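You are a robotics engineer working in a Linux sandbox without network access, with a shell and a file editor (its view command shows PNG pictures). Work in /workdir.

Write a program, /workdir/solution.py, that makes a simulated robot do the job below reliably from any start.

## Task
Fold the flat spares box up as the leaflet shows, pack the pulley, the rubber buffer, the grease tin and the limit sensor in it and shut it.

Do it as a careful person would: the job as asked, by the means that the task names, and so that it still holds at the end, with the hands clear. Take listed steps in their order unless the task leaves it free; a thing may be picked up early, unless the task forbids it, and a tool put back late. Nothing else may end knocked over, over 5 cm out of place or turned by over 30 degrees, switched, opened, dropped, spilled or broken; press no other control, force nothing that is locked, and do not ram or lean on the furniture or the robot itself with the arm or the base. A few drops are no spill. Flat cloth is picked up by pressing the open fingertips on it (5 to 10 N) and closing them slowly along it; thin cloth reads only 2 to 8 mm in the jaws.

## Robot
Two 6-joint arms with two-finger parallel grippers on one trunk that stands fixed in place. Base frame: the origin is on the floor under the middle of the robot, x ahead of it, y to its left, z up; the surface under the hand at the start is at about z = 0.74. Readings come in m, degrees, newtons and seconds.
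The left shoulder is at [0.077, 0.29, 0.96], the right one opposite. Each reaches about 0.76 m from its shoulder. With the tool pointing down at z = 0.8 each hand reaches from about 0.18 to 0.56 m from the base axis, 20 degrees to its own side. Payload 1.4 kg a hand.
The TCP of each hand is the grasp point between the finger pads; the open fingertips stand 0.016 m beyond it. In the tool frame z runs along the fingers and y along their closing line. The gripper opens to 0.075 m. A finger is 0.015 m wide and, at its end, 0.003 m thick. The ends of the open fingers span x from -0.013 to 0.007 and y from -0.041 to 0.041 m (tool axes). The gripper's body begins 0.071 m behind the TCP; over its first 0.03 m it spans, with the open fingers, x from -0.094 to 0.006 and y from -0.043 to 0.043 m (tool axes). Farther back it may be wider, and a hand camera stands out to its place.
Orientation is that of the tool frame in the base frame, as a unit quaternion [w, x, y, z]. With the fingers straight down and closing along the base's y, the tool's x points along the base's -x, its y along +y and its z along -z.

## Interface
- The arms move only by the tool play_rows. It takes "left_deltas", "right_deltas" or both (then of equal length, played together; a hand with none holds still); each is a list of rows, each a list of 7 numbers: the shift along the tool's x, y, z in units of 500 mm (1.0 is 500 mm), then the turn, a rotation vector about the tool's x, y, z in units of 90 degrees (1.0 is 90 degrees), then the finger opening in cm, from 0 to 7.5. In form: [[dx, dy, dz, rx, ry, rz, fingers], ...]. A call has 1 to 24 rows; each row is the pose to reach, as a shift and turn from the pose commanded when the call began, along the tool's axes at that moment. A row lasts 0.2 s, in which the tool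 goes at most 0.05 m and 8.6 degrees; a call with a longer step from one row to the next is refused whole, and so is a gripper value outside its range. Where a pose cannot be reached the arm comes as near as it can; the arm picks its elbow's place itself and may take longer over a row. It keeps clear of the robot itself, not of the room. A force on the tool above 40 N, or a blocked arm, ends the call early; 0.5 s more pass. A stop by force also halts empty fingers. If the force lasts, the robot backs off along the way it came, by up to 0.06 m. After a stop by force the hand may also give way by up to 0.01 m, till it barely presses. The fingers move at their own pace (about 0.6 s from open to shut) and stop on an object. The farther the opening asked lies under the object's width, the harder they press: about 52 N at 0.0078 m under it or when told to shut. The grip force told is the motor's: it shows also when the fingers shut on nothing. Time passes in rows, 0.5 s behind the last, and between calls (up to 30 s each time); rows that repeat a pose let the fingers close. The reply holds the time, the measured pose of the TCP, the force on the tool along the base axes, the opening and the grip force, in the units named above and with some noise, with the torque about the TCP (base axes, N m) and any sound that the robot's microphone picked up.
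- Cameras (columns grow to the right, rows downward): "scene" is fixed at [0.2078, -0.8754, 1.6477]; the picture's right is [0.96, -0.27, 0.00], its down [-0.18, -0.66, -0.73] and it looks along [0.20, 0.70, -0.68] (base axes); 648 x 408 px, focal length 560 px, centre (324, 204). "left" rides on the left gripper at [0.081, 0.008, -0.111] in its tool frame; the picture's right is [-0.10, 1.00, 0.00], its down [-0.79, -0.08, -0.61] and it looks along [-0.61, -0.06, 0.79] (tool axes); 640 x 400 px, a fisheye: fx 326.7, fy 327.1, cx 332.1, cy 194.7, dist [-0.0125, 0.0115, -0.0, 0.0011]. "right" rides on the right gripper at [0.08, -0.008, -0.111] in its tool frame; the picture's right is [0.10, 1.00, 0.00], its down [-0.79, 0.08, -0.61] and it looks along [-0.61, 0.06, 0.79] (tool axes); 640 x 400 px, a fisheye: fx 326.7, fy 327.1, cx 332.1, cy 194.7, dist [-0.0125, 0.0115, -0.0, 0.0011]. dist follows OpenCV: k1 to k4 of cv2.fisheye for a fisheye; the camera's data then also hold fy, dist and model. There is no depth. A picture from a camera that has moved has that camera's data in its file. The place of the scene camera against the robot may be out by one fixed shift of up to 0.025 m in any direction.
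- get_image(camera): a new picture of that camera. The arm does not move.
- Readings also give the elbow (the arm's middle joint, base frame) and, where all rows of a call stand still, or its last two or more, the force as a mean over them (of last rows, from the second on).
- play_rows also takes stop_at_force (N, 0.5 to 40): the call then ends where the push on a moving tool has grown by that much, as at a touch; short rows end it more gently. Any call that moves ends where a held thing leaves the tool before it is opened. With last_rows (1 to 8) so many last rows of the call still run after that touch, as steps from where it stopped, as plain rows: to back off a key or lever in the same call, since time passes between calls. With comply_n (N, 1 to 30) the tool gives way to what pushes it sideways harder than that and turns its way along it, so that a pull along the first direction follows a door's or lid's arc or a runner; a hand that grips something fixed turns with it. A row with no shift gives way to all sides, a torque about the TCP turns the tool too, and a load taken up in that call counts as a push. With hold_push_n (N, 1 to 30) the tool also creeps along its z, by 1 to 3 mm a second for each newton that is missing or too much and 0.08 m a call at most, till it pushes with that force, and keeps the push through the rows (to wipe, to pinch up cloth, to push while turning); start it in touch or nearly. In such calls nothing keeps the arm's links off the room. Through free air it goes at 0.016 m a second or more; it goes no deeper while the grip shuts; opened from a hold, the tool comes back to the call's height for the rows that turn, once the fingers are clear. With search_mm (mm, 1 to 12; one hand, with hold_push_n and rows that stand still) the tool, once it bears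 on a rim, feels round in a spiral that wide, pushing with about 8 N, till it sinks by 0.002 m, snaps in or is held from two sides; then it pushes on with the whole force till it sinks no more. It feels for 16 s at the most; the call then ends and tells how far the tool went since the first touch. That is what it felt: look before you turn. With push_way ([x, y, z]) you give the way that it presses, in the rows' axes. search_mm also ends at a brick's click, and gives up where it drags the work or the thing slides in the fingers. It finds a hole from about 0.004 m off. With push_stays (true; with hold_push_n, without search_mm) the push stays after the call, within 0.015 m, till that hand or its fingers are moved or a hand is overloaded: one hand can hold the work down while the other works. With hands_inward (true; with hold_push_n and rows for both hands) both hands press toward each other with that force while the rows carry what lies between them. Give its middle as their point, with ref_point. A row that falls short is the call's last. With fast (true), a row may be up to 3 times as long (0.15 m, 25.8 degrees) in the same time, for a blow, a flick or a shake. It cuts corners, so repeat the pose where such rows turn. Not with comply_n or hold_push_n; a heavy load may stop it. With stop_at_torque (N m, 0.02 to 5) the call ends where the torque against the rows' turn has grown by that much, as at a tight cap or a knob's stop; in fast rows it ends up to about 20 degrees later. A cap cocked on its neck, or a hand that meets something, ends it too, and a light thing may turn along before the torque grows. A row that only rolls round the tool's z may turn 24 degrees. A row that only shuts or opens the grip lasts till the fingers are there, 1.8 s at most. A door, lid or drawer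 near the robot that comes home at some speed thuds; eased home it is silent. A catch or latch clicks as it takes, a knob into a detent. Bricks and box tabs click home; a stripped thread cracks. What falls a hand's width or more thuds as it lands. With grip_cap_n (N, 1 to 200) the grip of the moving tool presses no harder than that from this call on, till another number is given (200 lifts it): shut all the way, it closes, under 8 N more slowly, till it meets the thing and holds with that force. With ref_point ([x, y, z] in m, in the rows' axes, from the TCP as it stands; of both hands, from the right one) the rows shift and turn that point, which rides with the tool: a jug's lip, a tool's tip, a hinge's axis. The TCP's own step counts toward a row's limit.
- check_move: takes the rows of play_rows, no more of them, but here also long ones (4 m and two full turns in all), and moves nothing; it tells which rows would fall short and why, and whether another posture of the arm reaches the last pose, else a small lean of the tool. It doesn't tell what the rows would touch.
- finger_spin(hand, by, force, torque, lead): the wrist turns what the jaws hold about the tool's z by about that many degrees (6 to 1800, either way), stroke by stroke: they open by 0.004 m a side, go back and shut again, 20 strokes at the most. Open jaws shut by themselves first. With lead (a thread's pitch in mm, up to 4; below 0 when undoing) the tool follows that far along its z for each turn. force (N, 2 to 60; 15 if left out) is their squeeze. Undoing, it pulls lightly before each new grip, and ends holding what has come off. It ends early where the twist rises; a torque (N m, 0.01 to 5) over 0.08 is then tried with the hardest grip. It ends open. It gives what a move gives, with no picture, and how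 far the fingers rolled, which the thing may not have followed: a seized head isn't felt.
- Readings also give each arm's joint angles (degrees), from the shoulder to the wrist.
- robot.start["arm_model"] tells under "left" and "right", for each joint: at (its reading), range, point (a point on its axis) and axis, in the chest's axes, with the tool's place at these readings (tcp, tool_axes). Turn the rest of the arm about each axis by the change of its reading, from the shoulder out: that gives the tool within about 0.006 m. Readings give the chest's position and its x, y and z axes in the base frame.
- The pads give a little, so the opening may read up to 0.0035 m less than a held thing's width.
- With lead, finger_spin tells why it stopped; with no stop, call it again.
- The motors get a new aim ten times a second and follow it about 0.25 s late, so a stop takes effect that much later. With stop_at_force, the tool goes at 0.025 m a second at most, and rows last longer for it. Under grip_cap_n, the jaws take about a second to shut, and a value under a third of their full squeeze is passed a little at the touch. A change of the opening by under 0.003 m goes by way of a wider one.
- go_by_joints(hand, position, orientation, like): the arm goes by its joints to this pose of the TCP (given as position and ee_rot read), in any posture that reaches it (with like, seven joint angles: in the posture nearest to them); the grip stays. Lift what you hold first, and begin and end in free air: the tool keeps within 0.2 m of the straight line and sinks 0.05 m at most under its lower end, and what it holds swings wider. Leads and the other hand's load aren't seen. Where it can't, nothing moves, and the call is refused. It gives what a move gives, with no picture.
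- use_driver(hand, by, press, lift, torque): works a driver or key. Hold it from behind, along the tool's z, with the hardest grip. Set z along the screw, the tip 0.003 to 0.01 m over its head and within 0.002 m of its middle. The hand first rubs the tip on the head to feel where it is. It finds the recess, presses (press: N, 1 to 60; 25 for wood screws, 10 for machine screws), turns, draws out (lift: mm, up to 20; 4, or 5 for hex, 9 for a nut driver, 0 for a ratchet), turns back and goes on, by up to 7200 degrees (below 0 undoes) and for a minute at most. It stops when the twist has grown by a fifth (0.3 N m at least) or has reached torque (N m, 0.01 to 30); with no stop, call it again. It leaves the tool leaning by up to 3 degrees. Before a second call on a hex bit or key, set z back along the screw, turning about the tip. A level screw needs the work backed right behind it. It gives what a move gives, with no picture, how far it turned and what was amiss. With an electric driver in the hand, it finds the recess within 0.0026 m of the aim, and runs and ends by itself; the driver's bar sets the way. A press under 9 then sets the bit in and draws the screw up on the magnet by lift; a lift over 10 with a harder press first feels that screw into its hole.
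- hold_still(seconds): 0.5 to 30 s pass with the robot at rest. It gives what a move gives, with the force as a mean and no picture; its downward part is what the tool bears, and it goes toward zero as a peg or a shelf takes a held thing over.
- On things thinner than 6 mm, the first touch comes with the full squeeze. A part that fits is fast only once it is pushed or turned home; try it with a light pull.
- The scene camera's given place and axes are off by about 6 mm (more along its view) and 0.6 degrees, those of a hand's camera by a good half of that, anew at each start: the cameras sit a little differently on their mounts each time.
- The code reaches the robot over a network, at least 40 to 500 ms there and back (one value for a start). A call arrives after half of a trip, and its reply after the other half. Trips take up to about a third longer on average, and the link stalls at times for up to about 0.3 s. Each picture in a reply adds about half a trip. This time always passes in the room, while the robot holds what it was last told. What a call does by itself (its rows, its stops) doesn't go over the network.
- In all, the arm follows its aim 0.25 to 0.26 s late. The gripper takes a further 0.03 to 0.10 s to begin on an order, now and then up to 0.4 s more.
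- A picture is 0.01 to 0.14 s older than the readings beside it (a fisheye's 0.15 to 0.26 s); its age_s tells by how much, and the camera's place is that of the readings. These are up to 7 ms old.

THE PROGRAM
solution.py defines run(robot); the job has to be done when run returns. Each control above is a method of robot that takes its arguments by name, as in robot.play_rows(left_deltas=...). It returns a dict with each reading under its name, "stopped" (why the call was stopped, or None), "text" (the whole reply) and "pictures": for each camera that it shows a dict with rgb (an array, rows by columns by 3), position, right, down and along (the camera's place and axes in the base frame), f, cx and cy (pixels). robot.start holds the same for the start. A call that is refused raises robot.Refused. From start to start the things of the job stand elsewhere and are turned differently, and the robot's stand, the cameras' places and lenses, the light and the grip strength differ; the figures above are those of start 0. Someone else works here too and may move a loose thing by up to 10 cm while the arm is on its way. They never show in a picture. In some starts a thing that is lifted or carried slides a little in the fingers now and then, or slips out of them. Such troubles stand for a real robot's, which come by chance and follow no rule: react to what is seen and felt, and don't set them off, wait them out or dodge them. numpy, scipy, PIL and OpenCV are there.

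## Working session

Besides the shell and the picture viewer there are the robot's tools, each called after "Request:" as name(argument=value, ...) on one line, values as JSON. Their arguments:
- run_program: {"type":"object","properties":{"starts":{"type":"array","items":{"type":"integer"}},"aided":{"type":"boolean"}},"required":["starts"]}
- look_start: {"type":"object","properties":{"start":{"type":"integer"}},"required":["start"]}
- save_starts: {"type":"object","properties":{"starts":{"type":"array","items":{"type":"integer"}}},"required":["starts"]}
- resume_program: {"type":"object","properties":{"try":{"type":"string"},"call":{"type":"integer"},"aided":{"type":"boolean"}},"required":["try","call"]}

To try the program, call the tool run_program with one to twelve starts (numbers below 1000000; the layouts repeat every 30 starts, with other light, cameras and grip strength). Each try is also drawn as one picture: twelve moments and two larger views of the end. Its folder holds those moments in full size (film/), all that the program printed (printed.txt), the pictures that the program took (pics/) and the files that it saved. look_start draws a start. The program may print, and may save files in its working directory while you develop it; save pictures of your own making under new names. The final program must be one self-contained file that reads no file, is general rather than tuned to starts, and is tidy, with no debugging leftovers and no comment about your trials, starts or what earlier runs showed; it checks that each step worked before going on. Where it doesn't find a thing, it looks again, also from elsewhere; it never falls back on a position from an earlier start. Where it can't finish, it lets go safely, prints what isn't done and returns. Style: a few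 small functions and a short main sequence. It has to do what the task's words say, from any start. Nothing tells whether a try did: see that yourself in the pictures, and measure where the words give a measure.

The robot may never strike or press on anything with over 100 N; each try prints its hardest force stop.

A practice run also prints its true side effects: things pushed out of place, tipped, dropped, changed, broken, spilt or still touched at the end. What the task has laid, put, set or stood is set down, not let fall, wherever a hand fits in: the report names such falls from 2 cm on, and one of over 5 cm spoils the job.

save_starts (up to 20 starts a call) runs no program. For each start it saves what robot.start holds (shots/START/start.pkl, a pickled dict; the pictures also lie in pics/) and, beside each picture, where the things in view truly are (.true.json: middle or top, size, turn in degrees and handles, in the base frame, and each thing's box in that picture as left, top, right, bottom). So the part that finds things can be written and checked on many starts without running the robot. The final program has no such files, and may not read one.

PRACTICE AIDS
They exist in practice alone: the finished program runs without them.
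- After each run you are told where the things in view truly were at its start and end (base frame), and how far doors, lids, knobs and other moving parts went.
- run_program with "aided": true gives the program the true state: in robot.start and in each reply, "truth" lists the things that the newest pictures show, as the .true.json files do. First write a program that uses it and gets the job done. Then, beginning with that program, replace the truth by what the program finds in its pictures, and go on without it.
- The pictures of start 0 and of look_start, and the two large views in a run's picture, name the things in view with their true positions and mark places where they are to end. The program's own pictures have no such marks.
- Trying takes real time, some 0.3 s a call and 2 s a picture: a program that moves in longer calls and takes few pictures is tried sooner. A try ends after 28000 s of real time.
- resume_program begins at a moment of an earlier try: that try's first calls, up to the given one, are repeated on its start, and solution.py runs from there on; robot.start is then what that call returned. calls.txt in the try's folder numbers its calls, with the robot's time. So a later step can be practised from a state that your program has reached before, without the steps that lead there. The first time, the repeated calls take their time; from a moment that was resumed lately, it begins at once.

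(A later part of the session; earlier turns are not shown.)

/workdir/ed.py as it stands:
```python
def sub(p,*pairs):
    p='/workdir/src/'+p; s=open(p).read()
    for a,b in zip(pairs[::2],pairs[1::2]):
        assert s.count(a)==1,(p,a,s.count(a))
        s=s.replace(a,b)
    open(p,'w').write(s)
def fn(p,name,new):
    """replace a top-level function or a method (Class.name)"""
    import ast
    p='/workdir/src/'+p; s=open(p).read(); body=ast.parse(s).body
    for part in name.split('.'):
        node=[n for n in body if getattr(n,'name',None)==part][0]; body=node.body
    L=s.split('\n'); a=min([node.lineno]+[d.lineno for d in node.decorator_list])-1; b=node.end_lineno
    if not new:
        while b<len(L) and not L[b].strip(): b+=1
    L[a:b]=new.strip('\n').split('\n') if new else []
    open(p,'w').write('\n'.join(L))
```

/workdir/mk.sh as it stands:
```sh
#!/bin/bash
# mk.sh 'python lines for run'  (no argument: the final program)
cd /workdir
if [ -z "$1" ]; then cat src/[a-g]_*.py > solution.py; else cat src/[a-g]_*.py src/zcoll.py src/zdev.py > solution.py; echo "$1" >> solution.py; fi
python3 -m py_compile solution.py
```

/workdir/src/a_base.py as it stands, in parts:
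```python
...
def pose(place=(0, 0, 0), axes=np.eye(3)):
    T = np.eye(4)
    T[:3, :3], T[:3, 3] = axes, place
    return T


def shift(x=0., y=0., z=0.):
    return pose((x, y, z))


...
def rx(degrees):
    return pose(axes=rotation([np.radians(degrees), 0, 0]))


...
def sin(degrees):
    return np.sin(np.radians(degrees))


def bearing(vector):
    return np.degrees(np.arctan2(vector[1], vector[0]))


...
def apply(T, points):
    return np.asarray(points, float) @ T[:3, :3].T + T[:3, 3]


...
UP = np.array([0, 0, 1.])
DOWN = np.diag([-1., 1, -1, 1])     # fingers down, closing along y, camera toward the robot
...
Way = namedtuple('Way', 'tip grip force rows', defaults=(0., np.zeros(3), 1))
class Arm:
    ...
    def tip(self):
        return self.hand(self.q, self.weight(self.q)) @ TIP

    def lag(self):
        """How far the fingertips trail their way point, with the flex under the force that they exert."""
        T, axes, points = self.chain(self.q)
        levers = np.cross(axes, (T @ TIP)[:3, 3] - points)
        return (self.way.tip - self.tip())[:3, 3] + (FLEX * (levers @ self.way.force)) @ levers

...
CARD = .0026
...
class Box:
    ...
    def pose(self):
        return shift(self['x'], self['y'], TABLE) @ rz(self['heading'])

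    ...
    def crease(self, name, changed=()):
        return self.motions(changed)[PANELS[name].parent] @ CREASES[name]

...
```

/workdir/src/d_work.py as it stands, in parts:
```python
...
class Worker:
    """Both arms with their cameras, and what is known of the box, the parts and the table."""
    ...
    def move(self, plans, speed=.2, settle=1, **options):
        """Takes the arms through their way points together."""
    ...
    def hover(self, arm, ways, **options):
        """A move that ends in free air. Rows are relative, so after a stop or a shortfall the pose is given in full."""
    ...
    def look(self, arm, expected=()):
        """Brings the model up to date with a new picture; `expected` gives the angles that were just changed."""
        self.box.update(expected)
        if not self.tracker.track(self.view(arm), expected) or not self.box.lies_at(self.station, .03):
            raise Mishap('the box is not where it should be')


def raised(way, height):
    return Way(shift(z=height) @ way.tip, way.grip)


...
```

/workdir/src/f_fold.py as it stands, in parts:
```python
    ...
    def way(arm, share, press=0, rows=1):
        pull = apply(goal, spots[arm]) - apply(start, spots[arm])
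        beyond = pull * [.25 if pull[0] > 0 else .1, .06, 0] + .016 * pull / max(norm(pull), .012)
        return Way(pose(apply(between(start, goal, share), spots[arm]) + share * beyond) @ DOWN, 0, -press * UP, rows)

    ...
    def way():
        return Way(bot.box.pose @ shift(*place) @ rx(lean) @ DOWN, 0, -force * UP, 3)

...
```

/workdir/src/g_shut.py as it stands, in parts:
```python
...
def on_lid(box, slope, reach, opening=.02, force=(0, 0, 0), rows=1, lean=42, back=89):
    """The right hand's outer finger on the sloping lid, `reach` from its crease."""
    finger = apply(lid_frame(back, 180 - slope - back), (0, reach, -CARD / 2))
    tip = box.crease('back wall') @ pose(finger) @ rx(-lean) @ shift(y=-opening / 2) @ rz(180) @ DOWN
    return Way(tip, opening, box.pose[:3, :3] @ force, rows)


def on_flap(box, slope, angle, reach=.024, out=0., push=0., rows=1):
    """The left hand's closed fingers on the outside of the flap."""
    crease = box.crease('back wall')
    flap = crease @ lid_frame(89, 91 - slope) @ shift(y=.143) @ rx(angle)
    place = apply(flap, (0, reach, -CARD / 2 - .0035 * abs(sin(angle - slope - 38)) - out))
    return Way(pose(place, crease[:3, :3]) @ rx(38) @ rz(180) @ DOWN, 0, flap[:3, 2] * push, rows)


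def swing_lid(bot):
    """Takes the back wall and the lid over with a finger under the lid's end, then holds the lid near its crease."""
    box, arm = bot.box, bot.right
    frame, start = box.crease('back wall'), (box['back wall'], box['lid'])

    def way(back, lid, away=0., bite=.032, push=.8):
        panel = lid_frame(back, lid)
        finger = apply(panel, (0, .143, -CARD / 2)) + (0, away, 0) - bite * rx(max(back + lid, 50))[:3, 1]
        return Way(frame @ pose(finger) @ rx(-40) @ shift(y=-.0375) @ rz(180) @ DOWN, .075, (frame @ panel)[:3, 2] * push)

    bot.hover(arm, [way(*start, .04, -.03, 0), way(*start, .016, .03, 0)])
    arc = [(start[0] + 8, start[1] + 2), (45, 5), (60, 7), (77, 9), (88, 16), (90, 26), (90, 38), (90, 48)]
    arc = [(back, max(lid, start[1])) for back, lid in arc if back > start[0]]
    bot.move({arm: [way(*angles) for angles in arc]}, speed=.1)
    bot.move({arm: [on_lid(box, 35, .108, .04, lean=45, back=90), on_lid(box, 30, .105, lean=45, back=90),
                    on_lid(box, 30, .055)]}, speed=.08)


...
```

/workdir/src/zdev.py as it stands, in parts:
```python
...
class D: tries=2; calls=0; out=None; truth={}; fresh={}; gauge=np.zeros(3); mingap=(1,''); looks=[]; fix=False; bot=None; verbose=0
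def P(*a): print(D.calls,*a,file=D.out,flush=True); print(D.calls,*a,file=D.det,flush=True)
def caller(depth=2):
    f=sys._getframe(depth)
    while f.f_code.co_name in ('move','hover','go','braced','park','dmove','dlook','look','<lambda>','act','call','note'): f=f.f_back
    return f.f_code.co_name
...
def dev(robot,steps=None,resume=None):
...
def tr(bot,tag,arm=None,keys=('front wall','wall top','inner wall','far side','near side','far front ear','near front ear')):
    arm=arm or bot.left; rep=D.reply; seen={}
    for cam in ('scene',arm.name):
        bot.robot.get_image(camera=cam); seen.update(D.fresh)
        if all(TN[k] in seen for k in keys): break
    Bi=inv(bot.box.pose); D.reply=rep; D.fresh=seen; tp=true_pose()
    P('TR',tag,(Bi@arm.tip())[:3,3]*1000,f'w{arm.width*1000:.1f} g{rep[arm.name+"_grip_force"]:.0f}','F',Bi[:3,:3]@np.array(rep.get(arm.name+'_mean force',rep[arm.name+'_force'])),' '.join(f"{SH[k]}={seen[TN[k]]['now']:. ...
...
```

```bash
cd /workdir; for s in 7 10 11 12; do echo == $s; d=runs/085_start$s; grep -n -E "lift_lid|swing_lid|tuck_flap|hold_down|shut|let_go|recover|MISHAP" $d/det.txt | awk -F: '{ $1=""; print }' | awk '$1>285' | tail -28 | cut -c1-190 | head -24; done
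```

```text
== 7
 318 hold_down | L [-1 121 99] lag[1 1 -0] w0.0 F[-3 -0 1] want[0 0 0] | r [-22 -239 119] lag[-0 -3 1] w31.5 F[1 2 -1] want[0 0 0]
 319 hold_down l 0.96 d[-3 2 2] flap=49(56) e[5 -2 -1] 
 320 hold_down | L [-3 73 49] lag[3 1 -2] w0.0 F[2 3 10] want[0 0 9] | r [-23 -237 119] lag[-0 -3 1] w31.5 F[3 -1 -1] want[0 0 0]
 321 lift_lid | l [-2 73 49] lag[3 1 -2] w0.0 F[3 3 11] want[0 0 9] | R [1 -317 65] lag[-1 1 2] w50.5 F[-6 3 2] want[0 0 0]
 322 lift_lid r 0.90 d[0 -3 0] flap=49(56)  
 323 lift_lid | l [-2 71 49] lag[3 1 -2] w0.0 F[-4 3 11] want[0 0 9] | R [-1 -278 18] lag[1 -1 0] w23.6 F[-0 -0 3] want[0 0 0]
 324 lift_lid | l [-2 70 49] lag[3 1 -2] w0.0 F[-4 3 12] want[0 0 9] | R [0 -278 17] lag[-0 -1 1] w2.5 F[-3 1 3] want[0 0 0]
 325 lift_lid | l [-2 70 49] lag[3 1 -2] w0.0 F[0 2 11] want[0 0 9] | R [0 -258 94] lag[-0 1 1] w2.5 F[-1 -1 3] want[0 0 0]
 326 lift_lid | l [-2 70 49] lag[3 1 -2] w0.0 F[-0 1 12] want[0 0 9] | R [-1 -282 126] lag[1 0 0] w50.0 F[0 1 -4] want[0 0 0]
 327 lift_lid r 0.99 d[-0 3 -1] back=12  
 328 swing_lid | l [-0 73 49] lag[3 1 -2] w0.0 F[-0 1 10] want[0 0 9] | R [-0 -231 45] lag[0 0 -2] w75.0 F[0 -0 2] want[0 0 0]
 329 swing_lid | l [-0 72 49] lag[3 2 -2] w0.0 F[-0 2 12] want[0 0 9] | R [-4 33 145] lag[4 1 3] w75.0 F[-7 -4 1] want[0 -1 1]
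 330 swing_lid | l [-0 72 49] lag[3 2 -2] w0.0 F[-1 0 12] want[0 0 9] | R [3 -21 87] lag[-3 -2 -3] w20.2 F[0 2 4] want[0 0 0]
 331 tuck_flap | L [6 116 69] lag[-3 1 1] w0.0 F[-0 -0 -4] want[0 0 0] | r [3 -21 86] lag[-3 -2 -3] w20.2 F[-1 1 3] want[0 0 0]
 332 tuck_flap | l [5 116 69] lag[-2 1 1] w0.0 F[-0 -1 -3] want[0 0 0] | R [1 -20 73] lag[-1 1 1] w20.1 F[-4 -1 4] want[0 0 2]
 333 tuck_flap l 0.98 d[-2 3 -1] back=88(90) lid=73(71) FBE=91(97)  
 334 tuck_flap | L [1 92 101] lag[-1 1 -0] w0.0 F[-1 -0 -3] want[0 0 0] | r [2 -17 73] lag[-2 1 1] w20.2 F[-3 -2 4] want[0 0 2]
 335 tuck_flap | L [-2 62 71] lag[2 -2 1] w0.0 F[-4 6 1] want[-0 4 -0] | R [1 -20 71] lag[-0 2 2] w20.4 F[3 -1 0] want[-0 -3 4]
 336 tuck_flap | L [-2 57 61] lag[2 7 -6] w0.0 F[-0 1 3] want[-0 5 -1] | R [1 -20 56] lag[-1 3 7] w20.1 F[0 -1 7] want[0 -4 9]
 337 tuck_flap | L [1 125 94] lag[-1 0 -1] w0.0 F[2 -1 -3] want[0 0 0] | R [2 -20 57] lag[-2 3 6] w20.2 F[4 1 2] want[0 -1 4]
 338 tuck_flap | l [1 125 94] lag[-1 0 -1] w0.0 F[2 -1 -3] want[0 0 0] | R [1 -17 52] lag[-1 1 2] w19.8 F[-3 -6 16] want[-0 -3 9]
 339 tuck_flap | l [1 125 94] lag[-1 0 -1] w0.0 F[2 -1 -2] want[0 0 0] | R [2 -16 126] lag[-2 2 0] w20.4 F[2 1 -3] want[0 0 0]
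 340 tuck_flap l 0.99 d[0 3 1] back=84(88) lid=93(95) flap=85(85)  
 340 == SAVE shut [341 -5 1] cpu 28
== 10
 327 swing_lid | l [-1 76 47] lag[1 1 -1] w0.0 F[0 -1 10] want[0 0 9] | R [-1 -21 85] lag[1 -2 -2] w20.4 F[-5 -1 2] want[0 0 0]
 328 tuck_flap | L [-0 118 68] lag[-1 2 2] w0.0 F[1 -1 -4] want[0 0 0] | r [-1 -22 85] lag[1 -1 -1] w20.4 F[-4 -1 3] want[0 0 0]
 329 tuck_flap | l [-1 118 68] lag[0 2 2] w0.0 F[0 -0 -4] want[0 0 0] | R [-1 -19 72] lag[1 1 1] w20.4 F[-1 -1 5] want[0 0 2]
 330 tuck_flap l 0.99 d[0 1 -2] back=88(90) lid=75(72)  
 331 tuck_flap | L [-0 91 99] lag[0 2 1] w0.0 F[0 1 -4] want[0 0 0] | r [-0 -19 72] lag[1 1 2] w20.4 F[-1 -1 5] want[0 0 2]
 332 tuck_flap | L [-2 58 73] lag[2 2 -1] w0.0 F[-5 4 2] want[-0 4 -0] | R [1 -20 71] lag[-0 2 3] w20.4 F[-2 -2 -1] want[-0 -3 4]
 333 tuck_flap | L [-1 55 62] lag[2 9 -7] w0.0 F[-1 -0 3] want[-0 5 -1] | R [2 -17 60] lag[-1 0 3] w20.2 F[-1 -1 9] want[-0 -4 9]
 334 tuck_flap | L [-0 126 93] lag[1 -0 1] w0.0 F[1 -1 -3] want[0 0 0] | R [2 -16 61] lag[-1 0 2] w20.4 F[-6 -2 5] want[-0 -1 4]
 335 tuck_flap | l [-1 126 93] lag[1 -0 0] w0.0 F[0 -1 -4] want[0 0 0] | R [1 -13 57] lag[-1 -2 -3] w19.7 F[-0 -5 17] want[-0 -3 9]
 336 tuck_flap | l [-0 126 93] lag[1 -0 0] w0.0 F[1 -2 -3] want[0 0 0] | R [3 -15 125] lag[-3 1 1] w20.4 F[3 2 -2] want[0 0 0]
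 337 tuck_flap l 0.96 d[-3 3 2] back=72(76) lid=60(59) flap=85(30) e[3 -5 -1] 
 337 MISHAP the lid does not stay shut
 338 let_go | L [-4 129 95] lag[-1 0 -1] w0.0 F[-2 -1 1] want[0 0 0] | R [-2 -11 126] lag[-2 1 1] w20.4 F[3 1 -3] want[0 0 0]
 339 let_go | L [-4 128 156] lag[-1 1 1] w40.3 F[-0 0 -3] want[0 0 0] | R [-1 -10 188] lag[-3 -0 2] w40.5 F[-1 1 -3] want[0 0 0]
 340 let_go | L [-21 245 120] lag[1 -1 -0] w40.3 F[1 0 3] want[0 0 0] | r [-2 -10 188] lag[-2 0 2] w40.5 F[0 1 -3] want[0 0 0]
 341 let_go | l [-21 246 120] lag[1 -2 -0] w40.3 F[0 1 1] want[0 0 0] | R [-17 -235 121] lag[-1 -1 -1] w39.9 F[2 1 1] want[0 0 0]
 350 recover False [0.24, 0.1, 0.08, 0.2, 0.04, 0.0] back=81(17) lid=56(35) flap=91(39) Nwing=0(91) [14 -155 -79]
 350 MISHAP the box was lost from sight
 351 let_go | L [-312 174 188] lag[1 1 2] w75.0 F[-2 -4 -2] want[0 0 0] | R [47 116 190] lag[-2 0 -0] w74.8 F[-1 1 3] want[0 0 0]
 352 let_go | L [-311 177 254] lag[0 -1 -0] w75.0 F[-5 -8 -5] want[0 0 0] | R [44 117 254] lag[0 -1 -0] w74.8 F[2 -9 -5] want[0 0 0]
 353 let_go | L [-396 34 120] lag[1 3 -0] w75.0 F[2 1 2] want[0 0 0] | r [44 116 254] lag[-0 1 0] w74.8 F[2 -8 -3] want[0 0 0]
 354 let_go | l [-395 35 120] lag[1 2 -0] w75.0 F[1 -0 1] want[0 0 0] | R [78 -43 120] lag[1 1 -0] w74.8 F[1 2 2] want[0 0 0]
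 363 recover False [0.05, 0.25, 0.06, 0.09, 0.1, 0.0] back=82(17) flap=95(39) NBE=83(89) Nwing=0(91) [10 -143 -79]
 363 MISHAP the box was lost from sight
== 11
 305 swing_lid | l [2 72 47] lag[-0 -0 -0] w0.0 F[-0 -0 9] want[0 0 9] | R [0 -20 86] lag[-0 -2 -2] w19.8 F[-2 0 4] want[0 0 0]
 306 tuck_flap | L [5 115 70] lag[-3 -1 -0] w0.0 F[3 1 -3] want[0 0 0] | r [-0 -21 86] lag[0 -2 -2] w19.8 F[-1 0 4] want[0 0 0]
 307 tuck_flap | l [4 115 70] lag[-3 -1 -0] w0.0 F[3 -0 -4] want[0 0 0] | R [-1 -19 73] lag[1 0 0] w19.8 F[1 -1 5] want[0 0 2]
 308 tuck_flap l 0.97 d[-1 -2 -1] back=86(90) lid=75(70)  
 309 tuck_flap | L [-0 90 102] lag[0 2 -1] w0.0 F[-0 -0 -4] want[0 0 0] | r [-2 -21 73] lag[1 0 1] w19.8 F[1 -1 5] want[0 0 2]
 310 tuck_flap | L [-3 59 73] lag[4 0 -1] w0.0 F[-6 6 3] want[-0 4 -0] | R [-0 -21 71] lag[1 2 3] w20.2 F[-5 -5 4] want[-0 -3 4]
 311 tuck_flap | L [-5 58 70] lag[5 6 -15] w0.0 F[1 16 20] want[-0 5 -1] | R [-1 -21 67] lag[2 4 -4] w19.4 F[1 -15 24] want[-0 -4 9]
 312 tuck_flap | L [1 123 94] lag[-1 2 -1] w0.0 F[0 -0 -4] want[0 0 0] | R [1 -17 61] lag[-1 1 2] w19.8 F[-2 -2 7] want[-0 -1 4]
 313 tuck_flap | l [1 123 94] lag[-1 2 -1] w0.0 F[1 -1 -4] want[0 0 0] | R [1 -13 56] lag[-0 -2 -2] w19.4 F[-2 -6 16] want[-0 -3 9]
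 314 tuck_flap | l [1 123 94] lag[-1 2 -1] w0.0 F[1 -1 -3] want[0 0 0] | R [4 -15 125] lag[-4 1 2] w20.2 F[6 3 -2] want[0 0 0]
 315 tuck_flap l 0.83 d[-3 1 3] back=51(76) lid=79(59) flap=84(33) Nwing=85(90) e[3 -4 -1] 
 315 MISHAP the lid does not stay shut
 316 let_go | L [-3 125 96] lag[-2 2 -3] w0.0 F[-0 -0 -1] want[0 0 0] | R [-1 -14 125] lag[-4 1 1] w20.2 F[5 3 -2] want[0 0 0]
 317 let_go | L [-3 125 158] lag[-2 2 -1] w39.6 F[-0 -0 -4] want[0 0 0] | R [1 -10 190] lag[-6 -2 0] w40.0 F[0 -0 -3] want[0 0 0]
 318 let_go | L [-24 236 122] lag[-1 1 -2] w39.6 F[1 1 2] want[0 0 0] | r [-1 -11 191] lag[-4 -2 -0] w40.0 F[-1 1 -3] want[0 0 0]
 319 let_go | l [-24 237 122] lag[-0 -0 -2] w39.6 F[2 1 2] want[0 0 0] | R [-21 -245 120] lag[-1 2 -0] w40.0 F[2 1 2] want[0 0 0]
 328 recover False [0.01, 0.15, 0.01, 0.22, 0.33, 0.0] back=52(19) lid=72(46) flap=76(46) Nwing=31(90) [-45 -55 57]
 328 MISHAP the box was lost from sight
 329 let_go | L [286 -4 191] lag[-1 -0 -1] w74.5 F[1 -2 2] want[0 0 0] | R [-0 -226 193] lag[1 1 -3] w74.5 F[0 0 3] want[0 0 0]
 330 let_go | L [286 -7 255] lag[-2 3 -1] w74.5 F[-3 10 -4] want[0 0 0] | R [1 -228 256] lag[-1 3 -2] w74.5 F[-7 5 -6] want[0 0 0]
 331 let_go | L [240 154 122] lag[-0 -2 -2] w74.5 F[2 -5 -1] want[0 0 0] | r [0 -227 256] lag[0 2 -2] w74.5 F[-5 3 -3] want[0 0 0]
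 332 let_go | l [240 153 121] lag[-0 -2 -1] w74.5 F[2 -4 0] want[0 0 0] | R [-142 -142 120] lag[3 -1 -0] w74.5 F[-1 2 -0] want[0 0 0]
 341 recover False [0.01, 0.22, 0.01, 0.25, 0.44, 0.0] back=49(20) lid=73(47) flap=79(46) Nwing=37(90) [-45 -51 57]
 341 MISHAP the box was lost from sight
== 12
 303 swing_lid | l [1 76 47] lag[3 -2 -1] w0.0 F[1 1 9] want[0 0 9] | R [-1 -21 86] lag[1 -2 -2] w20.3 F[4 0 2] want[0 0 0]
 304 tuck_flap | L [3 118 68] lag[1 -1 1] w0.0 F[-0 -1 -5] want[0 0 0] | r [-1 -21 85] lag[1 -2 -1] w20.3 F[2 1 2] want[0 0 0]
 305 tuck_flap | l [2 118 68] lag[2 -1 1] w0.0 F[1 -1 -5] want[0 0 0] | R [-2 -19 73] lag[2 -0 0] w20.0 F[-0 -1 4] want[0 0 2]
 306 tuck_flap l 0.98 d[-2 -0 -0] back=90(90) lid=71(71) e[-5 2 0] 
 307 tuck_flap | L [-0 92 100] lag[0 1 0] w0.0 F[1 0 -5] want[0 0 0] | r [-2 -19 73] lag[1 -0 1] w20.0 F[-0 -0 5] want[0 0 2]
 308 tuck_flap | L [-4 61 72] lag[5 -2 -1] w0.0 F[-5 7 2] want[-0 4 -0] | R [-1 -20 69] lag[1 2 4] w20.3 F[0 -3 3] want[0 -3 4]
 309 tuck_flap | L [-2 55 63] lag[2 9 -8] w0.0 F[-1 -0 3] want[-0 5 -1] | R [-0 -18 59] lag[1 1 5] w20.0 F[-3 -4 11] want[0 -4 9]
 310 tuck_flap | L [0 125 94] lag[-0 1 -0] w0.0 F[1 -2 -4] want[0 0 0] | R [-0 -18 60] lag[0 1 3] w20.0 F[-1 -1 6] want[0 -1 4]
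 311 tuck_flap | l [-0 125 94] lag[0 1 -1] w0.0 F[0 -1 -4] want[0 0 0] | R [-0 -13 57] lag[1 -2 -2] w19.7 F[-3 -6 17] want[0 -3 9]
 312 tuck_flap | l [0 125 94] lag[0 1 -1] w0.0 F[0 -1 -2] want[0 0 0] | R [3 -15 124] lag[-3 1 2] w20.3 F[-2 -0 -3] want[0 0 0]
 313 tuck_flap l 0.80 d[-4 -1 1] back=55(75) lid=72(59) flap=85(27)  
 313 MISHAP the lid does not stay shut
 314 let_go | L [-5 123 96] lag[-0 1 -3] w0.0 F[-3 -0 -1] want[0 0 0] | R [-3 -16 126] lag[-3 1 0] w20.3 F[-2 -0 -2] want[0 0 0]
 315 let_go | L [-7 123 158] lag[1 1 -1] w40.3 F[2 -1 -3] want[0 0 0] | R [-2 -16 190] lag[-4 1 0] w40.3 F[-0 1 -3] want[0 0 0]
 316 let_go | L [-19 235 121] lag[0 -0 -1] w40.3 F[-0 1 3] want[0 0 0] | r [-3 -17 190] lag[-3 2 1] w40.3 F[-0 2 -3] want[0 0 0]
 317 let_go | l [-19 236 120] lag[0 -1 -0] w40.3 F[-0 1 2] want[0 0 0] | R [-21 -245 122] lag[1 -0 -2] w39.7 F[1 1 2] want[0 0 0]
 326 recover False [0.42, 0.12, 0.2, 0.07, 0.21, 0.0] back=37(19) lid=58(35) flap=94(34) Nwing=77(91) [-2 -98 6]
 326 MISHAP the box was lost from sight
 327 let_go | L [155 270 190] lag[-1 -1 0] w74.8 F[-5 3 -2] want[0 0 0] | R [127 -92 189] lag[1 2 1] w74.8 F[-2 -0 -0] want[0 0 0]
 328 let_go | L [156 269 254] lag[-2 -0 -0] w74.8 F[-8 4 -4] want[0 0 0] | R [129 -91 254] lag[-1 1 -0] w74.8 F[-9 -2 -4] want[0 0 0]
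 329 let_go | L [7 340 120] lag[1 -0 -0] w74.8 F[5 -2 -1] want[0 0 0] | r [128 -91 254] lag[1 1 0] w74.8 F[-8 -2 -2] want[0 0 0]
 330 let_go | l [8 339 120] lag[1 0 -0] w74.8 F[2 -2 -1] want[0 0 0] | R [-27 -138 121] lag[1 -1 -1] w74.8 F[-1 1 1] want[0 0 0]
 339 recover False [0.42, 0.34, 0.25, 0.27, 0.46, 0.0] back=39(19) lid=43(35) flap=93(34) FBE=65(88) Nwing=82(91) [-6 -71 3]
 339 MISHAP the box was lost from sight
```

```bash
cd /workdir; ls runs/085_start10 runs/085_start10/pics | tail -40; ls start0 start0/pics; ls v | head -50
```

```text
348_left.json
348_left.png
353_left.json
353_left.png
357_left.json
357_left.png
363_left.json
363_left.png
366_right.json
366_right.png
371_right.json
371_right.png
378_left.json
378_left.png
385_left.json
385_left.png
391_left.json
391_left.png
392_right.json
392_right.png
395_left.json
395_left.png
396_right.json
396_right.png
398_left.json
398_left.png
399_right.json
399_right.png
405_left.json
405_left.png
406_right.json
406_right.png
408_left.json
408_left.png
409_right.json
409_right.png
411_left.json
411_left.png
412_right.json
412_right.png
start0:
pics

start0/pics:
000_left.json
000_left.png
000_right.json
000_right.png
000_scene.json
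000_scene.png
a.png
b.png
g.png
m.py
```

```bash
cd /workdir; cat > /tmp/x.py <<'E'
K=('back wall','lid','flap','far wing','near wing','front wall')
def T(bot,tag):
    tr(bot,tag,bot.left,K); Bi=inv(bot.box.pose); P('     R',(Bi@bot.right.tip())[:3,3]*1000)
def tuck_flap(bot):
    box, left, right = bot.box, bot.left, bot.right
    def lid(slope, push, press, rows, back=89):
        return on_lid(box, slope, .055, force=(0, push, -press), rows=rows, back=back)
    wall = left.way.tip
    bot.hover(left, [Way(wall, rows=2), Way(shift(0, .01, .004) @ wall), Way(shift(0, .045, .02) @ wall)])
    bot.move({right: [lid(19, 0, 2, 3)]}, speed=.06)
    bot.look(left, {'back wall': 89, 'lid': 70})
    bot.hover(left, [on_flap(box, 19, 57, out=.025)])
    for angle, push in ((57, 0), (75, 1.4), (95, 3), (112, 4.2)):
        s=(angle-57)/55
        bot.move({left: [on_flap(box, 19, angle, push=push)], right: [lid(19, 3*s, 2+2*s, 2)]}, speed=.04, settle=2); T(bot,f'a{angle}')
    for s in (.25,.5,.75,1):
        bot.move({left: [on_flap(box, 19-10*s, 112-3*s, .024-.007*s, push=4.2+.8*s, rows=2)], right: [lid(19-10*s, 3+s, 4+5*s, 2)]}, speed=.04, settle=2); T(bot,f's{s}')
def run(robot): D.tries=1; dev(robot,steps=[shut],resume=(85,'pack'))
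E
./mk.sh "$(cat /tmp/x.py)"
```

```text
(no output)
```

Request:
resume_program(try="085_start10", call=313, aided=true)

```text
start 10: the program ran to its end; ended at 657 s after 38 calls; force stops 0; side effects: none; picture: runs/086_start10/film.png
truly, at the start (base frame, m): flat spares box middle [0.342, 0.135, 0.741], turned -168.0 degrees; pulley middle [0.595, 0.299, 0.749], turned -13.0 degrees; flat spares box inside top [0.342, 0.133, 0.743], turned -168.0 degrees; rubber buffer middle [0.538, 0.063, 0.749], turned 164.0 degrees; grease tin middle [0.586, -0.035, 0.749], turned -167.0 degrees; limit sensor middle [0.593, -0.138, 0.748], turned -88.0 degrees; orange t-shirt middle [0.46, -0.608, 0.766], its own corners (two of the hem, then the upper outer ends) [[0.405, -0.631, 0.746], [0.43, -0.584, 0.742], [0.469, -0.642, 0.741], [0.458, -0.462, 0.747]], the middle of its top edge [0.499, -0.57, 0.742], 20% lying open; flat spares box front wall middle [0.32, 0.233, 0.741], turned to -0.0 degrees (shut 90.0, open 0.0); flat spares box wall top middle [0.314, 0.259, 0.741], turned to -0.0 degrees (shut 90.0, open 0.0); flat spares box inner wall middle [0.309, 0.285, 0.741], turned to 0.0 degrees (shut 90.0, open 0.0); flat spares box left front ear middle [0.413, 0.255, 0.741], turned to -0.0 degrees (shut 90.0, open 0.0); flat spares box right front ear middle [0.227, 0.214, 0.741], turned to -0.0 degrees (shut 90.0, open 0.0); flat spares box left side middle [0.435, 0.155, 0.741], turned to -0.0 degrees (shut 90.0, open 0.0); flat spares box right side middle [0.249, 0.114, 0.741], turned to -0.0 degrees (shut 90.0, open 0.0); white guide roller middle [0.375, 0.39, 0.746], turned -90.0 degrees; flat spares box back wall middle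 [0.363, 0.037, 0.741], turned to -0.0 degrees (shut 90.0, open 0.0)
truly, at the end (base frame, m): flat spares box middle [0.329, -0.004, 0.741], turned 180.0 degrees; pulley middle [0.301, 0.024, 0.752], turned -13.0 degrees; flat spares box inside top [0.329, -0.006, 0.743], turned 180.0 degrees; rubber buffer middle [0.3, -0.026, 0.752], turned -169.0 degrees; grease tin middle [0.357, -0.031, 0.752], turned 167.0 degrees; limit sensor middle [0.354, 0.024, 0.751], turned -96.0 degrees; flat spares box lid middle [0.328, -0.094, 0.848], turned to 51.8 degrees (shut 90.0, open 0.0); flat spares box right lid wing middle [0.262, -0.075, 0.847], turned to 90.9 degrees (shut 90.0, open 0.0); flat spares box left lid wing middle [0.395, -0.076, 0.847], turned to 91.4 degrees (shut 90.0, open 0.0); flat spares box back wall middle [0.328, -0.096, 0.76], turned to 51.4 degrees (shut 90.0, open 0.0); flat spares box lid flap middle [0.328, -0.06, 0.926], turned to 51.1 degrees (shut 90.0, open 0.0); flat spares box wall top middle [0.329, 0.069, 0.789], turned to 83.9 degrees (shut 90.0, open 0.0); flat spares box right back ear middle [0.283, -0.078, 0.765], turned to 88.3 degrees (shut 90.0, open 0.0); flat spares box left back ear middle [0.374, -0.079, 0.765], turned to 87.9 degrees (shut 90.0, open 0.0); flat spares box front wall middle [0.329, 0.073, 0.765], turned to 89.4 degrees (shut 90.0, open 0.0); white guide roller middle [0.375, 0.39, 0.746], turned -90.0 degrees
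truly, parts that move: flat spares box front wall turns from 90 (shut) to 0 (open) degrees: -0 at the start, -0.5 to 91.7 on the way, 89.4 at the end; flat spares box wall top turns from 90 (shut) to 0 (open) degrees: -0 at the start, -0.8 to 88.5 on the way, 83.9 at the end; flat spares box inner wall turns from 90 (shut) to 0 (open) degrees: 0 at the start, -0.3 to 111.2 on the way, 95.1 at the end; flat spares box left front ear turns from 90 (shut) to 0 (open) degrees: -0 at the start, -12.3 to 138.8 on the way, 89.6 at the end; flat spares box right front ear turns from 90 (shut) to 0 (open) degrees: -0 at the start, -16.3 to 135.3 on the way, 89.6 at the end; flat spares box left side turns from 90 (shut) to 0 (open) degrees: -0 at the start, -0 to 140.5 on the way, 88.9 at the end; flat spares box right side turns from 90 (shut) to 0 (open) degrees: -0 at the start, -0 to 142.4 on the way, 89 at the end; flat spares box back wall turns from 90 (shut) to 0 (open) degrees: -0 at the start, -1.1 to 90.6 on the way, 51.4 at the end
```

```bash
cd /workdir; cat runs/086_start10/out.txt | cut -c1-200
```

```text
316 hold_down l 0.98 d[1 0 2] flap=50(55) e[0 -4 -1] 
319 lift_lid r 0.93 d[3 -2 1] flap=48(55)  
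324 lift_lid r 0.99 d[-0 3 -1] back=13  
330 tuck_flap l 0.98 d[-0 1 -2] back=85(90) lid=75(71)  
333 TR a57 [1 78 80] w0.0 g40 F [-1 1 3] back=90 lid=73 flap=52 Fwing=92 Nwing=91 front=89 [0 3 1]
333      R [1 -19 72]
335 TR a75 [-0 74 75] w0.0 g40 F [-0 2 3] back=89 lid=76 flap=55 Fwing=92 Nwing=91 front=89 [0 3 1]
335      R [1 -20 72]
337 TR a95 [-1 66 72] w0.0 g40 F [-5 4 2] back=86 lid=80 flap=63 Fwing=92 Nwing=91 front=89 [1 2 1]
337      R [1 -20 71]
339 TR a112 [-0 59 73] w0.0 g40 F [-3 4 3] back=86 lid=81 flap=65 Fwing=92 Nwing=91 front=89 [1 -3 1]
339      R [1 -20 71]
341 TR s0.25 [0 56 72] w0.0 g41 F [0 0 3] back=87 lid=84 flap=56 Fwing=92 Nwing=91 front=89 [1 -3 1]
341      R [1 -20 67]
343 TR s0.5 [-0 56 69] w0.0 g41 F [0 -0 3] back=88 lid=86 flap=48 Fwing=92 Nwing=91 front=89 [1 -3 1]
343      R [1 -19 64]
345 TR s0.75 [-1 55 66] w0.0 g40 F [-0 -0 3] back=88 lid=87 flap=39 Fwing=92 Nwing=91 front=89 [1 -3 1]
345      R [1 -18 61]
347 TR s1 [-2 55 62] w0.0 g41 F [0 -0 3] back=90 lid=86 flap=33 Fwing=92 Nwing=91 front=89 [1 -3 1]
347      R [2 -17 60]
347 MISHAP the lid does not stay shut
347 UNFINISHED the lid does not stay shut
```

```bash
cd /workdir; cat > /tmp/e.py <<'E'
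from ed import *
fn('g_shut.py','on_lid','''def on_lid(box, slope, reach=.055, push=0., press=0., rows=1):
    """The right hand's front finger on the sloping lid, `reach` from its crease. Near that, the other one backs the wall."""
    lid = shift(0, -.0765, .0484) @ rx(slope)
    finger = apply(lid, (0, reach, CARD / 2))
    span = finger - (0, -.0778, .04) if reach < .06 else .075 * lid[:3, 1]
    tip = box.pose @ pose(finger - span / 2) @ rx(bearing(span[1:])) @ DOWN
    return Way(tip, norm(span), box.pose[:3, :3] @ (0, push, -press), rows)
''')
fn('g_shut.py','on_flap','')
sub('g_shut.py','''    bot.move({arm: [on_lid(box, 35, .108, .04, lean=45, back=90), on_lid(box, 30, .105, lean=45, back=90),
                    on_lid(box, 30, .055)]}, speed=.08)
''','''    bot.move({arm: [on_lid(box, 34, .18), on_lid(box, 30, .13), on_lid(box, 28, .062), on_lid(box, 26, push=1, press=2)]}, speed=.08)
''')
fn('g_shut.py','tuck_flap','''def tuck_flap(bot):
    """The left hand bends the flap with a level push near its edge and leads it down behind the front wall."""
    box, left, right = bot.box, bot.left, bot.right

    def way(y, z, push=0., rows=1):
        return Way(box.pose @ shift(0, y, z) @ rx(-46) @ DOWN, 0, -push * box.pose[:3, 1], rows)

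    bot.hover(left, [left.way._replace(force=0 * UP, rows=2), way(.082, .054), way(.125, .085)])
    bot.move({right: [on_lid(box, 19, push=1, press=2, rows=3)]}, speed=.06)
    bot.look(left, {'back wall': 90, 'lid': 71})
    _, y, z = apply(inv(box.pose) @ box.crease('flap') @ rx(box['flap']), (0, .031, -CARD / 2))
    bot.hover(left, [way(y + .016, z + .018), way(y + .004, z + .004)], speed=.1)
    bot.move({left: [way(y, z, rows=2), way(.06, z, 4.4, 8)],
              right: [right.way._replace(rows=2), on_lid(box, 25, push=4.4, press=2, rows=8)]}, settle=2)
    bot.move({left: [way(.062, .05, 4.4, 6)], right: [on_lid(box, 13, push=4.4, press=3, rows=6), on_lid(box, 8, push=4, press=6, rows=3)]})
    bot.move({left: [way(.075, .056, rows=3), way(.125, .085)], right: [on_lid(box, 7, push=1, press=5, rows=3)]}, speed=.08)
    bot.move({right: [on_lid(box, 0, push=1.5, press=7, rows=4)]}, settle=2)
    free = Way(on_lid(box, 2).tip, .068, rows=3)
    bot.hover(right, [free, raised(free, .07)], speed=.08)
    bot.look(left, {'back wall': 88, 'lid': 92, 'flap': 85})
''')
E
python3 /tmp/e.py; cat > /tmp/x.py <<'E'
K=('back wall','lid','flap','front wall')
def T(bot,tag):
    tr(bot,tag,bot.left,K); Bi=inv(bot.box.pose); P('     R',(Bi@bot.right.tip())[:3,3]*1000,'lag',Bi[:3,:3]@bot.right.lag()*1000,'L lag',Bi[:3,:3]@bot.left.lag()*1000)
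_m2=Worker.move
def dmove(s,plans,*a,**kw):
    r=_m2(s,plans,*a,**kw)
    if caller() in('tuck_flap',) or caller()=='swing_lid' and plans[s.right][-1].grip<.07: T(s,caller())
    return r
Worker.move=dmove
def run(robot): D.tries=1; dev(robot,steps=[shut],resume=(85,'pack'))
E
./mk.sh "$(cat /tmp/x.py)"
```

```text
(no output)
```

Request:
resume_program(try="085_start10", call=313, aided=true)

```text
start 10: the program ran to its end; ended at 663 s after 39 calls; force stops 0; side effects: spares box lid is still touched; picture: runs/087_start10/film.png
truly, at the start (base frame, m): flat spares box middle [0.342, 0.135, 0.741], turned -168.0 degrees; pulley middle [0.595, 0.299, 0.749], turned -13.0 degrees; flat spares box inside top [0.342, 0.133, 0.743], turned -168.0 degrees; rubber buffer middle [0.538, 0.063, 0.749], turned 164.0 degrees; grease tin middle [0.586, -0.035, 0.749], turned -167.0 degrees; limit sensor middle [0.593, -0.138, 0.748], turned -88.0 degrees; orange t-shirt middle [0.46, -0.608, 0.766], its own corners (two of the hem, then the upper outer ends) [[0.405, -0.631, 0.746], [0.43, -0.584, 0.742], [0.469, -0.642, 0.741], [0.458, -0.462, 0.747]], the middle of its top edge [0.499, -0.57, 0.742], 20% lying open; flat spares box front wall middle [0.32, 0.233, 0.741], turned to -0.0 degrees (shut 90.0, open 0.0); flat spares box wall top middle [0.314, 0.259, 0.741], turned to -0.0 degrees (shut 90.0, open 0.0); flat spares box inner wall middle [0.309, 0.285, 0.741], turned to 0.0 degrees (shut 90.0, open 0.0); flat spares box left front ear middle [0.413, 0.255, 0.741], turned to -0.0 degrees (shut 90.0, open 0.0); flat spares box right front ear middle [0.227, 0.214, 0.741], turned to -0.0 degrees (shut 90.0, open 0.0); flat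 spares box left side middle [0.435, 0.155, 0.741], turned to -0.0 degrees (shut 90.0, open 0.0); flat spares box right side middle [0.249, 0.114, 0.741], turned to -0.0 degrees (shut 90.0, open 0.0); white guide roller middle [0.375, 0.39, 0.746], turned -90.0 degrees; flat spares box back wall middle [0.363, 0.037, 0.741], turned to -0.0 degrees (shut 90.0, open 0.0)
truly, at the end (base frame, m): flat spares box middle [0.326, -0.01, 0.741], turned -180.0 degrees; pulley middle [0.298, 0.016, 0.752], turned -13.0 degrees; flat spares box inside top [0.326, -0.011, 0.743], turned -180.0 degrees; rubber buffer middle [0.298, -0.032, 0.752], turned -169.0 degrees; grease tin middle [0.355, -0.037, 0.752], turned 167.0 degrees; limit sensor middle [0.351, 0.018, 0.751], turned -95.0 degrees; flat spares box lid flap middle [0.327, -0.213, 0.893], turned to 46.2 degrees (shut 90.0, open 0.0); flat spares box lid middle [0.327, -0.173, 0.818], turned to 28.4 degrees (shut 90.0, open 0.0); flat spares box right lid wing middle [0.26, -0.16, 0.831], turned to 90.5 degrees (shut 90.0, open 0.0); flat spares box left lid wing middle [0.393, -0.16, 0.831], turned to 91.1 degrees (shut 90.0, open 0.0); flat spares box back wall middle [0.327, -0.108, 0.751], turned to 24.3 degrees (shut 90.0, open 0.0); flat spares box right back ear middle [0.281, -0.084, 0.765], turned to 88.5 degrees (shut 90.0, open 0.0); flat spares box left back ear middle [0.372, -0.084, 0.765], turned to 88.3 degrees (shut 90.0, open 0.0); flat spares box wall top middle [0.326, 0.064, 0.789], turned to 82.6 degrees (shut 90.0, open 0.0); white guide roller middle [0.375, 0.39, 0.746], turned -90.0 degrees; flat spares box front wall middle [0.326, 0.067, 0.765], turned to 89.4 degrees (shut 90.0, open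 0.0)
truly, parts that move: flat spares box front wall turns from 90 (shut) to 0 (open) degrees: -0 at the start, -0 to 90.8 on the way, 89.4 at the end; flat spares box wall top turns from 90 (shut) to 0 (open) degrees: -0 at the start, -0 to 84.4 on the way, 82.6 at the end; flat spares box inner wall turns from 90 (shut) to 0 (open) degrees: 0 at the start, 0 to 96.4 on the way, 96.4 at the end; flat spares box left front ear turns from 90 (shut) to 0 (open) degrees: -0 at the start, -0 to 91 on the way, 89.6 at the end; flat spares box right front ear turns from 90 (shut) to 0 (open) degrees: -0 at the start, -0 to 91 on the way, 89.6 at the end; flat spares box left side turns from 90 (shut) to 0 (open) degrees: -0 at the start, -0 to 89 on the way, 88.9 at the end; flat spares box right side turns from 90 (shut) to 0 (open) degrees: -0 at the start, -0 to 89 on the way, 88.9 at the end; flat spares box back wall turns from 90 (shut) to 0 (open) degrees: -0 at the start, -0 to 91.6 on the way, 24.3 at the end
```

```bash
cd /workdir; cat runs/087_start10/out.txt | cut -c1-200
```

```text
316 hold_down l 0.98 d[1 0 2] flap=50(55) e[0 -4 -1] 
319 lift_lid r 0.93 d[1 -3 1] flap=48(55)  
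324 lift_lid r 0.99 d[1 4 -0] back=13  
328 TR swing_lid [-2 76 47] w0.0 g40 F [-0 0 10] back=88 lid=74 flap=57 front=89 [-1 3 1]
328      R [-0 -42 71] lag [0 -11 -14] L lag [1 1 -0]
330 TR tuck_flap [1 126 84] w0.0 g40 F [3 -0 -4] back=87 lid=87 flap=49 front=89 [-1 3 1]
330      R [-0 -42 69] lag [0 -11 -13] L lag [-1 -1 1]
332 TR tuck_flap [-0 126 85] w0.0 g40 F [3 -0 -3] back=90 lid=84 flap=46 front=89 [-1 3 1]
332      R [0 -37 66] lag [0 -14 -12] L lag [0 -1 0]
333 tuck_flap l 0.99 d[1 2 -1] back=91(90) lid=84(84) flap=52(46) e[0 -5 -1] 
335 TR tuck_flap [-1 93 43] w0.0 g40 F [0 0 2] back=90 lid=84 flap=46 front=89 [-0 5 1]
335      R [1 -36 66] lag [-0 -14 -12] L lag [1 0 1]
337 TR tuck_flap [-5 67 43] w0.0 g40 F [2 26 16] back=92 lid=81 flap=62 front=91 [-1 -9 1]
337      R [-2 -47 69] lag [2 -5 -12] L lag [6 -8 -2]
339 TR tuck_flap [-3 66 47] w0.0 g40 F [-2 7 -2] back=91 lid=82 flap=61 front=91 [-1 -9 1]
339      R [-2 -45 58] lag [3 -4 -10] L lag [4 -5 4]
342 TR tuck_flap [1 125 84] w0.0 g40 F [1 -0 -4] back=91 lid=85 flap=37 [-2 -9 1]
342      R [-2 -46 57] lag [2 -5 -10] L lag [-1 -0 1]
345 TR tuck_flap [1 125 84] w0.0 g40 F [1 -0 -4] back=91 lid=86 flap=34 [-2 -8 1]
345      R [-3 -45 53] lag [3 -5 -9] L lag [-1 -0 1]
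347 TR tuck_flap [1 125 85] w0.0 g40 F [2 -1 -3] back=79 lid=60 flap=43 front=89 [-2 -8 1]
347      R [-2 -47 116] lag [2 -3 -1] L lag [-1 -0 0]
348 tuck_flap l LOST 0.19 d[0 0 -0] back=88(79) lid=92(60) flap=85(43) e[2 8 -1] slow1.7
348 MISHAP the box is not where it should be
348 UNFINISHED the box is not where it should be
```

```bash
cd /workdir; cat > /tmp/e.py <<'E'
from ed import *
fn('g_shut.py','on_lid','''def on_lid(box, slope, reach, tilt):
    """The open right hand on the sloping lid, its middle at `reach` from the crease, tilted so that one finger touches."""
    tip = box.pose @ shift(0, -.0765, .0484) @ rx(slope) @ shift(0, reach, CARD / 2 + .0375 * abs(sin(tilt))) @ rx(tilt)
    return Way(tip @ DOWN, .075)


def across_corner(box, slope, push, press, rows=3):
    """One finger of the right hand holds the sloping lid down and the other one backs the wall."""
    wall, lid = np.array([0, -.0778, .04]), apply(shift(0, -.0765, .0484) @ rx(slope), (0, .055, CARD / 2))
    tip = box.pose @ pose((wall + lid) / 2) @ rx(bearing((lid - wall)[1:])) @ DOWN
    return Way(tip, norm(lid - wall), box.pose[:3, :3] @ (0, push, -press), rows)
''')
sub('g_shut.py','''[on_lid(box, 34, .18), on_lid(box, 30, .13), on_lid(box, 28, .062), on_lid(box, 26, push=1, press=2)]}, speed=.08)
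''','''[on_lid(box, 34, .142, 7), on_lid(box, 31, .087, 6), on_lid(box, 31, .08, -9), on_lid(box, 29, .01, -9),
                    across_corner(box, 28, 0, 1)]}, speed=.08)
''','on_lid(box, 19, push=1, press=2, rows=3)','across_corner(box, 19, 1, 2)','on_lid(box, 25, push=4.4, press=2, rows=8)','across_corner(box, 25, 4.4, 2, 8)',
'on_lid(box, 13, push=4.4, press=3, rows=6), on_lid(box, 8, push=4, press=6, rows=3)','across_corner(box, 13, 4.4, 3, 6), across_corner(box, 8, 4, 6)',
'on_lid(box, 7, push=1, press=5, rows=3)','across_corner(box, 7, 1, 5)','on_lid(box, 0, push=1.5, press=7, rows=4)','across_corner(box, 0, 1.5, 7, 4)','on_lid(box, 2).tip','across_corner(box, 2, 0, 0).tip')
E
python3 /tmp/e.py; ./mk.sh "$(cat /tmp/x.py)"
```

```text
(no output)
```

Request:
resume_program(try="085_start10", call=313, aided=true)

```text
start 10: the program ran to its end; ended at 661 s after 38 calls; force stops 0; side effects: none; picture: runs/088_start10/film.png
truly, at the start (base frame, m): flat spares box middle [0.342, 0.135, 0.741], turned -168.0 degrees; pulley middle [0.595, 0.299, 0.749], turned -13.0 degrees; flat spares box inside top [0.342, 0.133, 0.743], turned -168.0 degrees; rubber buffer middle [0.538, 0.063, 0.749], turned 164.0 degrees; grease tin middle [0.586, -0.035, 0.749], turned -167.0 degrees; limit sensor middle [0.593, -0.138, 0.748], turned -88.0 degrees; orange t-shirt middle [0.46, -0.608, 0.766], its own corners (two of the hem, then the upper outer ends) [[0.405, -0.631, 0.746], [0.43, -0.584, 0.742], [0.469, -0.642, 0.741], [0.458, -0.462, 0.747]], the middle of its top edge [0.499, -0.57, 0.742], 20% lying open; flat spares box front wall middle [0.32, 0.233, 0.741], turned to -0.0 degrees (shut 90.0, open 0.0); flat spares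 box wall top middle [0.314, 0.259, 0.741], turned to -0.0 degrees (shut 90.0, open 0.0); flat spares box inner wall middle [0.309, 0.285, 0.741], turned to 0.0 degrees (shut 90.0, open 0.0); flat spares box left front ear middle [0.413, 0.255, 0.741], turned to -0.0 degrees (shut 90.0, open 0.0); flat spares box right front ear middle [0.227, 0.214, 0.741], turned to -0.0 degrees (shut 90.0, open 0.0); flat spares box left side middle [0.435, 0.155, 0.741], turned to -0.0 degrees (shut 90.0, open 0.0); flat spares box right side middle [0.249, 0.114, 0.741], turned to -0.0 degrees (shut 90.0, open 0.0); white guide roller middle [0.375, 0.39, 0.746], turned -90.0 degrees; flat spares box back wall middle [0.363, 0.037, 0.741], turned to -0.0 degrees (shut 90.0, open 0.0)
truly, at the end (base frame, m): flat spares box middle [0.33, 0.008, 0.741], turned -179.0 degrees; flat spares box wall top middle [0.329, 0.082, 0.789], turned to 84.2 degrees (shut 90.0, open 0.0); flat spares box front wall middle [0.328, 0.085, 0.765], turned to 89.4 degrees (shut 90.0, open 0.0); flat spares box right front ear middle [0.286, 0.081, 0.765], turned to 89.6 degrees (shut 90.0, open 0.0); flat spares box inner wall middle [0.329, 0.078, 0.766], turned to 94.9 degrees (shut 90.0, open 0.0); flat spares box back wall middle [0.331, -0.069, 0.765], turned to 88.1 degrees (shut 90.0, open 0.0); white guide roller middle [0.375, 0.39, 0.746], turned -90.0 degrees; flat spares box right back ear middle [0.286, -0.066, 0.765], turned to 90.6 degrees (shut 90.0, open 0.0); orange bridge bar middle [0.3, 0.43, 0.744], turned 0.0 degrees; white guide roller middle [0.45, 0.39, 0.746], turned -90.0 degrees; flat spares box lid middle [0.33, 0.002, 0.786], turned to 93.7 degrees (shut 90.0, open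 0.0); brass spacer middle [0.375, 0.465, 0.746], turned -90.0 degrees; flat spares box right side middle [0.258, 0.007, 0.765], turned to 89.5 degrees (shut 90.0, open 0.0); flat spares box right lid wing middle [0.263, 0.003, 0.768], turned to 90.9 degrees (shut 90.0, open 0.0); flat spares box left side middle [0.402, 0.009, 0.765], turned to 89.5 degrees (shut 90.0, open 0.0); steel thumb nut middle [0.52, 0.4, 0.747], turned 90.0 degrees
truly, parts that move: flat spares box front wall turns from 90 (shut) to 0 (open) degrees: -0 at the start, -0 to 90.1 on the way, 89.4 at the end; flat spares box wall top turns from 90 (shut) to 0 (open) degrees: -0 at the start, -0 to 84.4 on the way, 84.2 at the end; flat spares box inner wall turns from 90 (shut) to 0 (open) degrees: 0 at the start, 0 to 94.9 on the way, 94.9 at the end; flat spares box left front ear turns from 90 (shut) to 0 (open) degrees: -0 at the start, -0 to 89.6 on the way, 89.6 at the end; flat spares box right front ear turns from 90 (shut) to 0 (open) degrees: -0 at the start, -0 to 89.9 on the way, 89.6 at the end; flat spares box left side turns from 90 (shut) to 0 (open) degrees: -0 at the start, -0 to 89.5 on the way, 89.5 at the end; flat spares box right side turns from 90 (shut) to 0 (open) degrees: -0 at the start, -0 to 89.5 on the way, 89.5 at the end; flat spares box back wall turns from 90 (shut) to 0 (open) degrees: -0 at the start, -0 to 90.6 on the way, 88.1 at the end
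```

```bash
cd /workdir; cat runs/088_start10/out.txt | cut -c1-200
```

```text
316 hold_down l 0.98 d[1 0 2] flap=50(55) e[0 -5 -1] 
319 lift_lid r 0.99 d[-1 -2 2] flap=56(55)  
324 lift_lid r 0.99 d[1 3 -1] back=13  
328 TR swing_lid [-1 77 47] w0.0 g40 F [-1 1 11] back=91 lid=62 flap=54 front=89 [-0 2 1]
328      R [-3 -57 55] lag [3 4 2] L lag [0 0 -0]
330 TR tuck_flap [0 124 83] w0.0 g40 F [1 -0 -4] back=91 lid=61 flap=54 front=89 [-0 3 1]
330      R [-2 -55 56] lag [2 2 1] L lag [-0 1 2]
332 TR tuck_flap [-0 123 84] w0.0 g40 F [0 -0 -4] back=90 lid=67 flap=54 front=89 [1 8 2]
332      R [0 -49 54] lag [0 -2 -0] L lag [0 2 1]
333 tuck_flap l 0.97 d[-1 -3 -1] back=91(90) lid=66(67) e[0 -6 -1] 
335 TR tuck_flap [-2 87 92] w0.0 g40 F [-0 0 2] back=90 lid=67 flap=54 front=89 [-0 6 1]
335      R [-1 -52 54] lag [0 -2 -0] L lag [2 0 -1]
337 TR tuck_flap [-1 57 90] w0.0 g40 F [1 4 2] back=86 lid=69 flap=99 front=89 [-0 6 1]
337      R [-3 -51 57] lag [3 -0 -0] L lag [1 2 -2]
339 TR tuck_flap [-2 61 50] w0.0 g40 F [-0 2 2] back=90 lid=78 flap=114 front=89 [-0 7 1]
339      R [-3 -46 50] lag [4 -3 -1] L lag [2 -0 1]
341 TR tuck_flap [1 126 85] w0.0 g40 F [-1 -1 -4] back=87 lid=87 flap=90 front=89 [-0 6 1]
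341      R [-2 -50 46] lag [2 -1 2] L lag [-1 -1 -0]
344 TR tuck_flap [2 126 85] w0.0 g40 F [4 -1 -3] back=88 lid=93 front=89 [-0 6 1]
344      R [-1 -49 42] lag [2 -1 2] L lag [-2 -1 -0]
346 TR tuck_flap [2 126 86] w0.0 g41 F [2 -1 -2] back=88 lid=94 flap=86 front=89 [-0 6 1]
346      R [-1 -49 115] lag [1 -1 1] L lag [-2 -1 -1]
347 tuck_flap l 0.99 d[2 -1 -0] back=87(88) lid=91(94) flap=85(86) e[0 -4 -0] 
347 == SAVE shut [337 5 1] cpu 3
347 DONE
```

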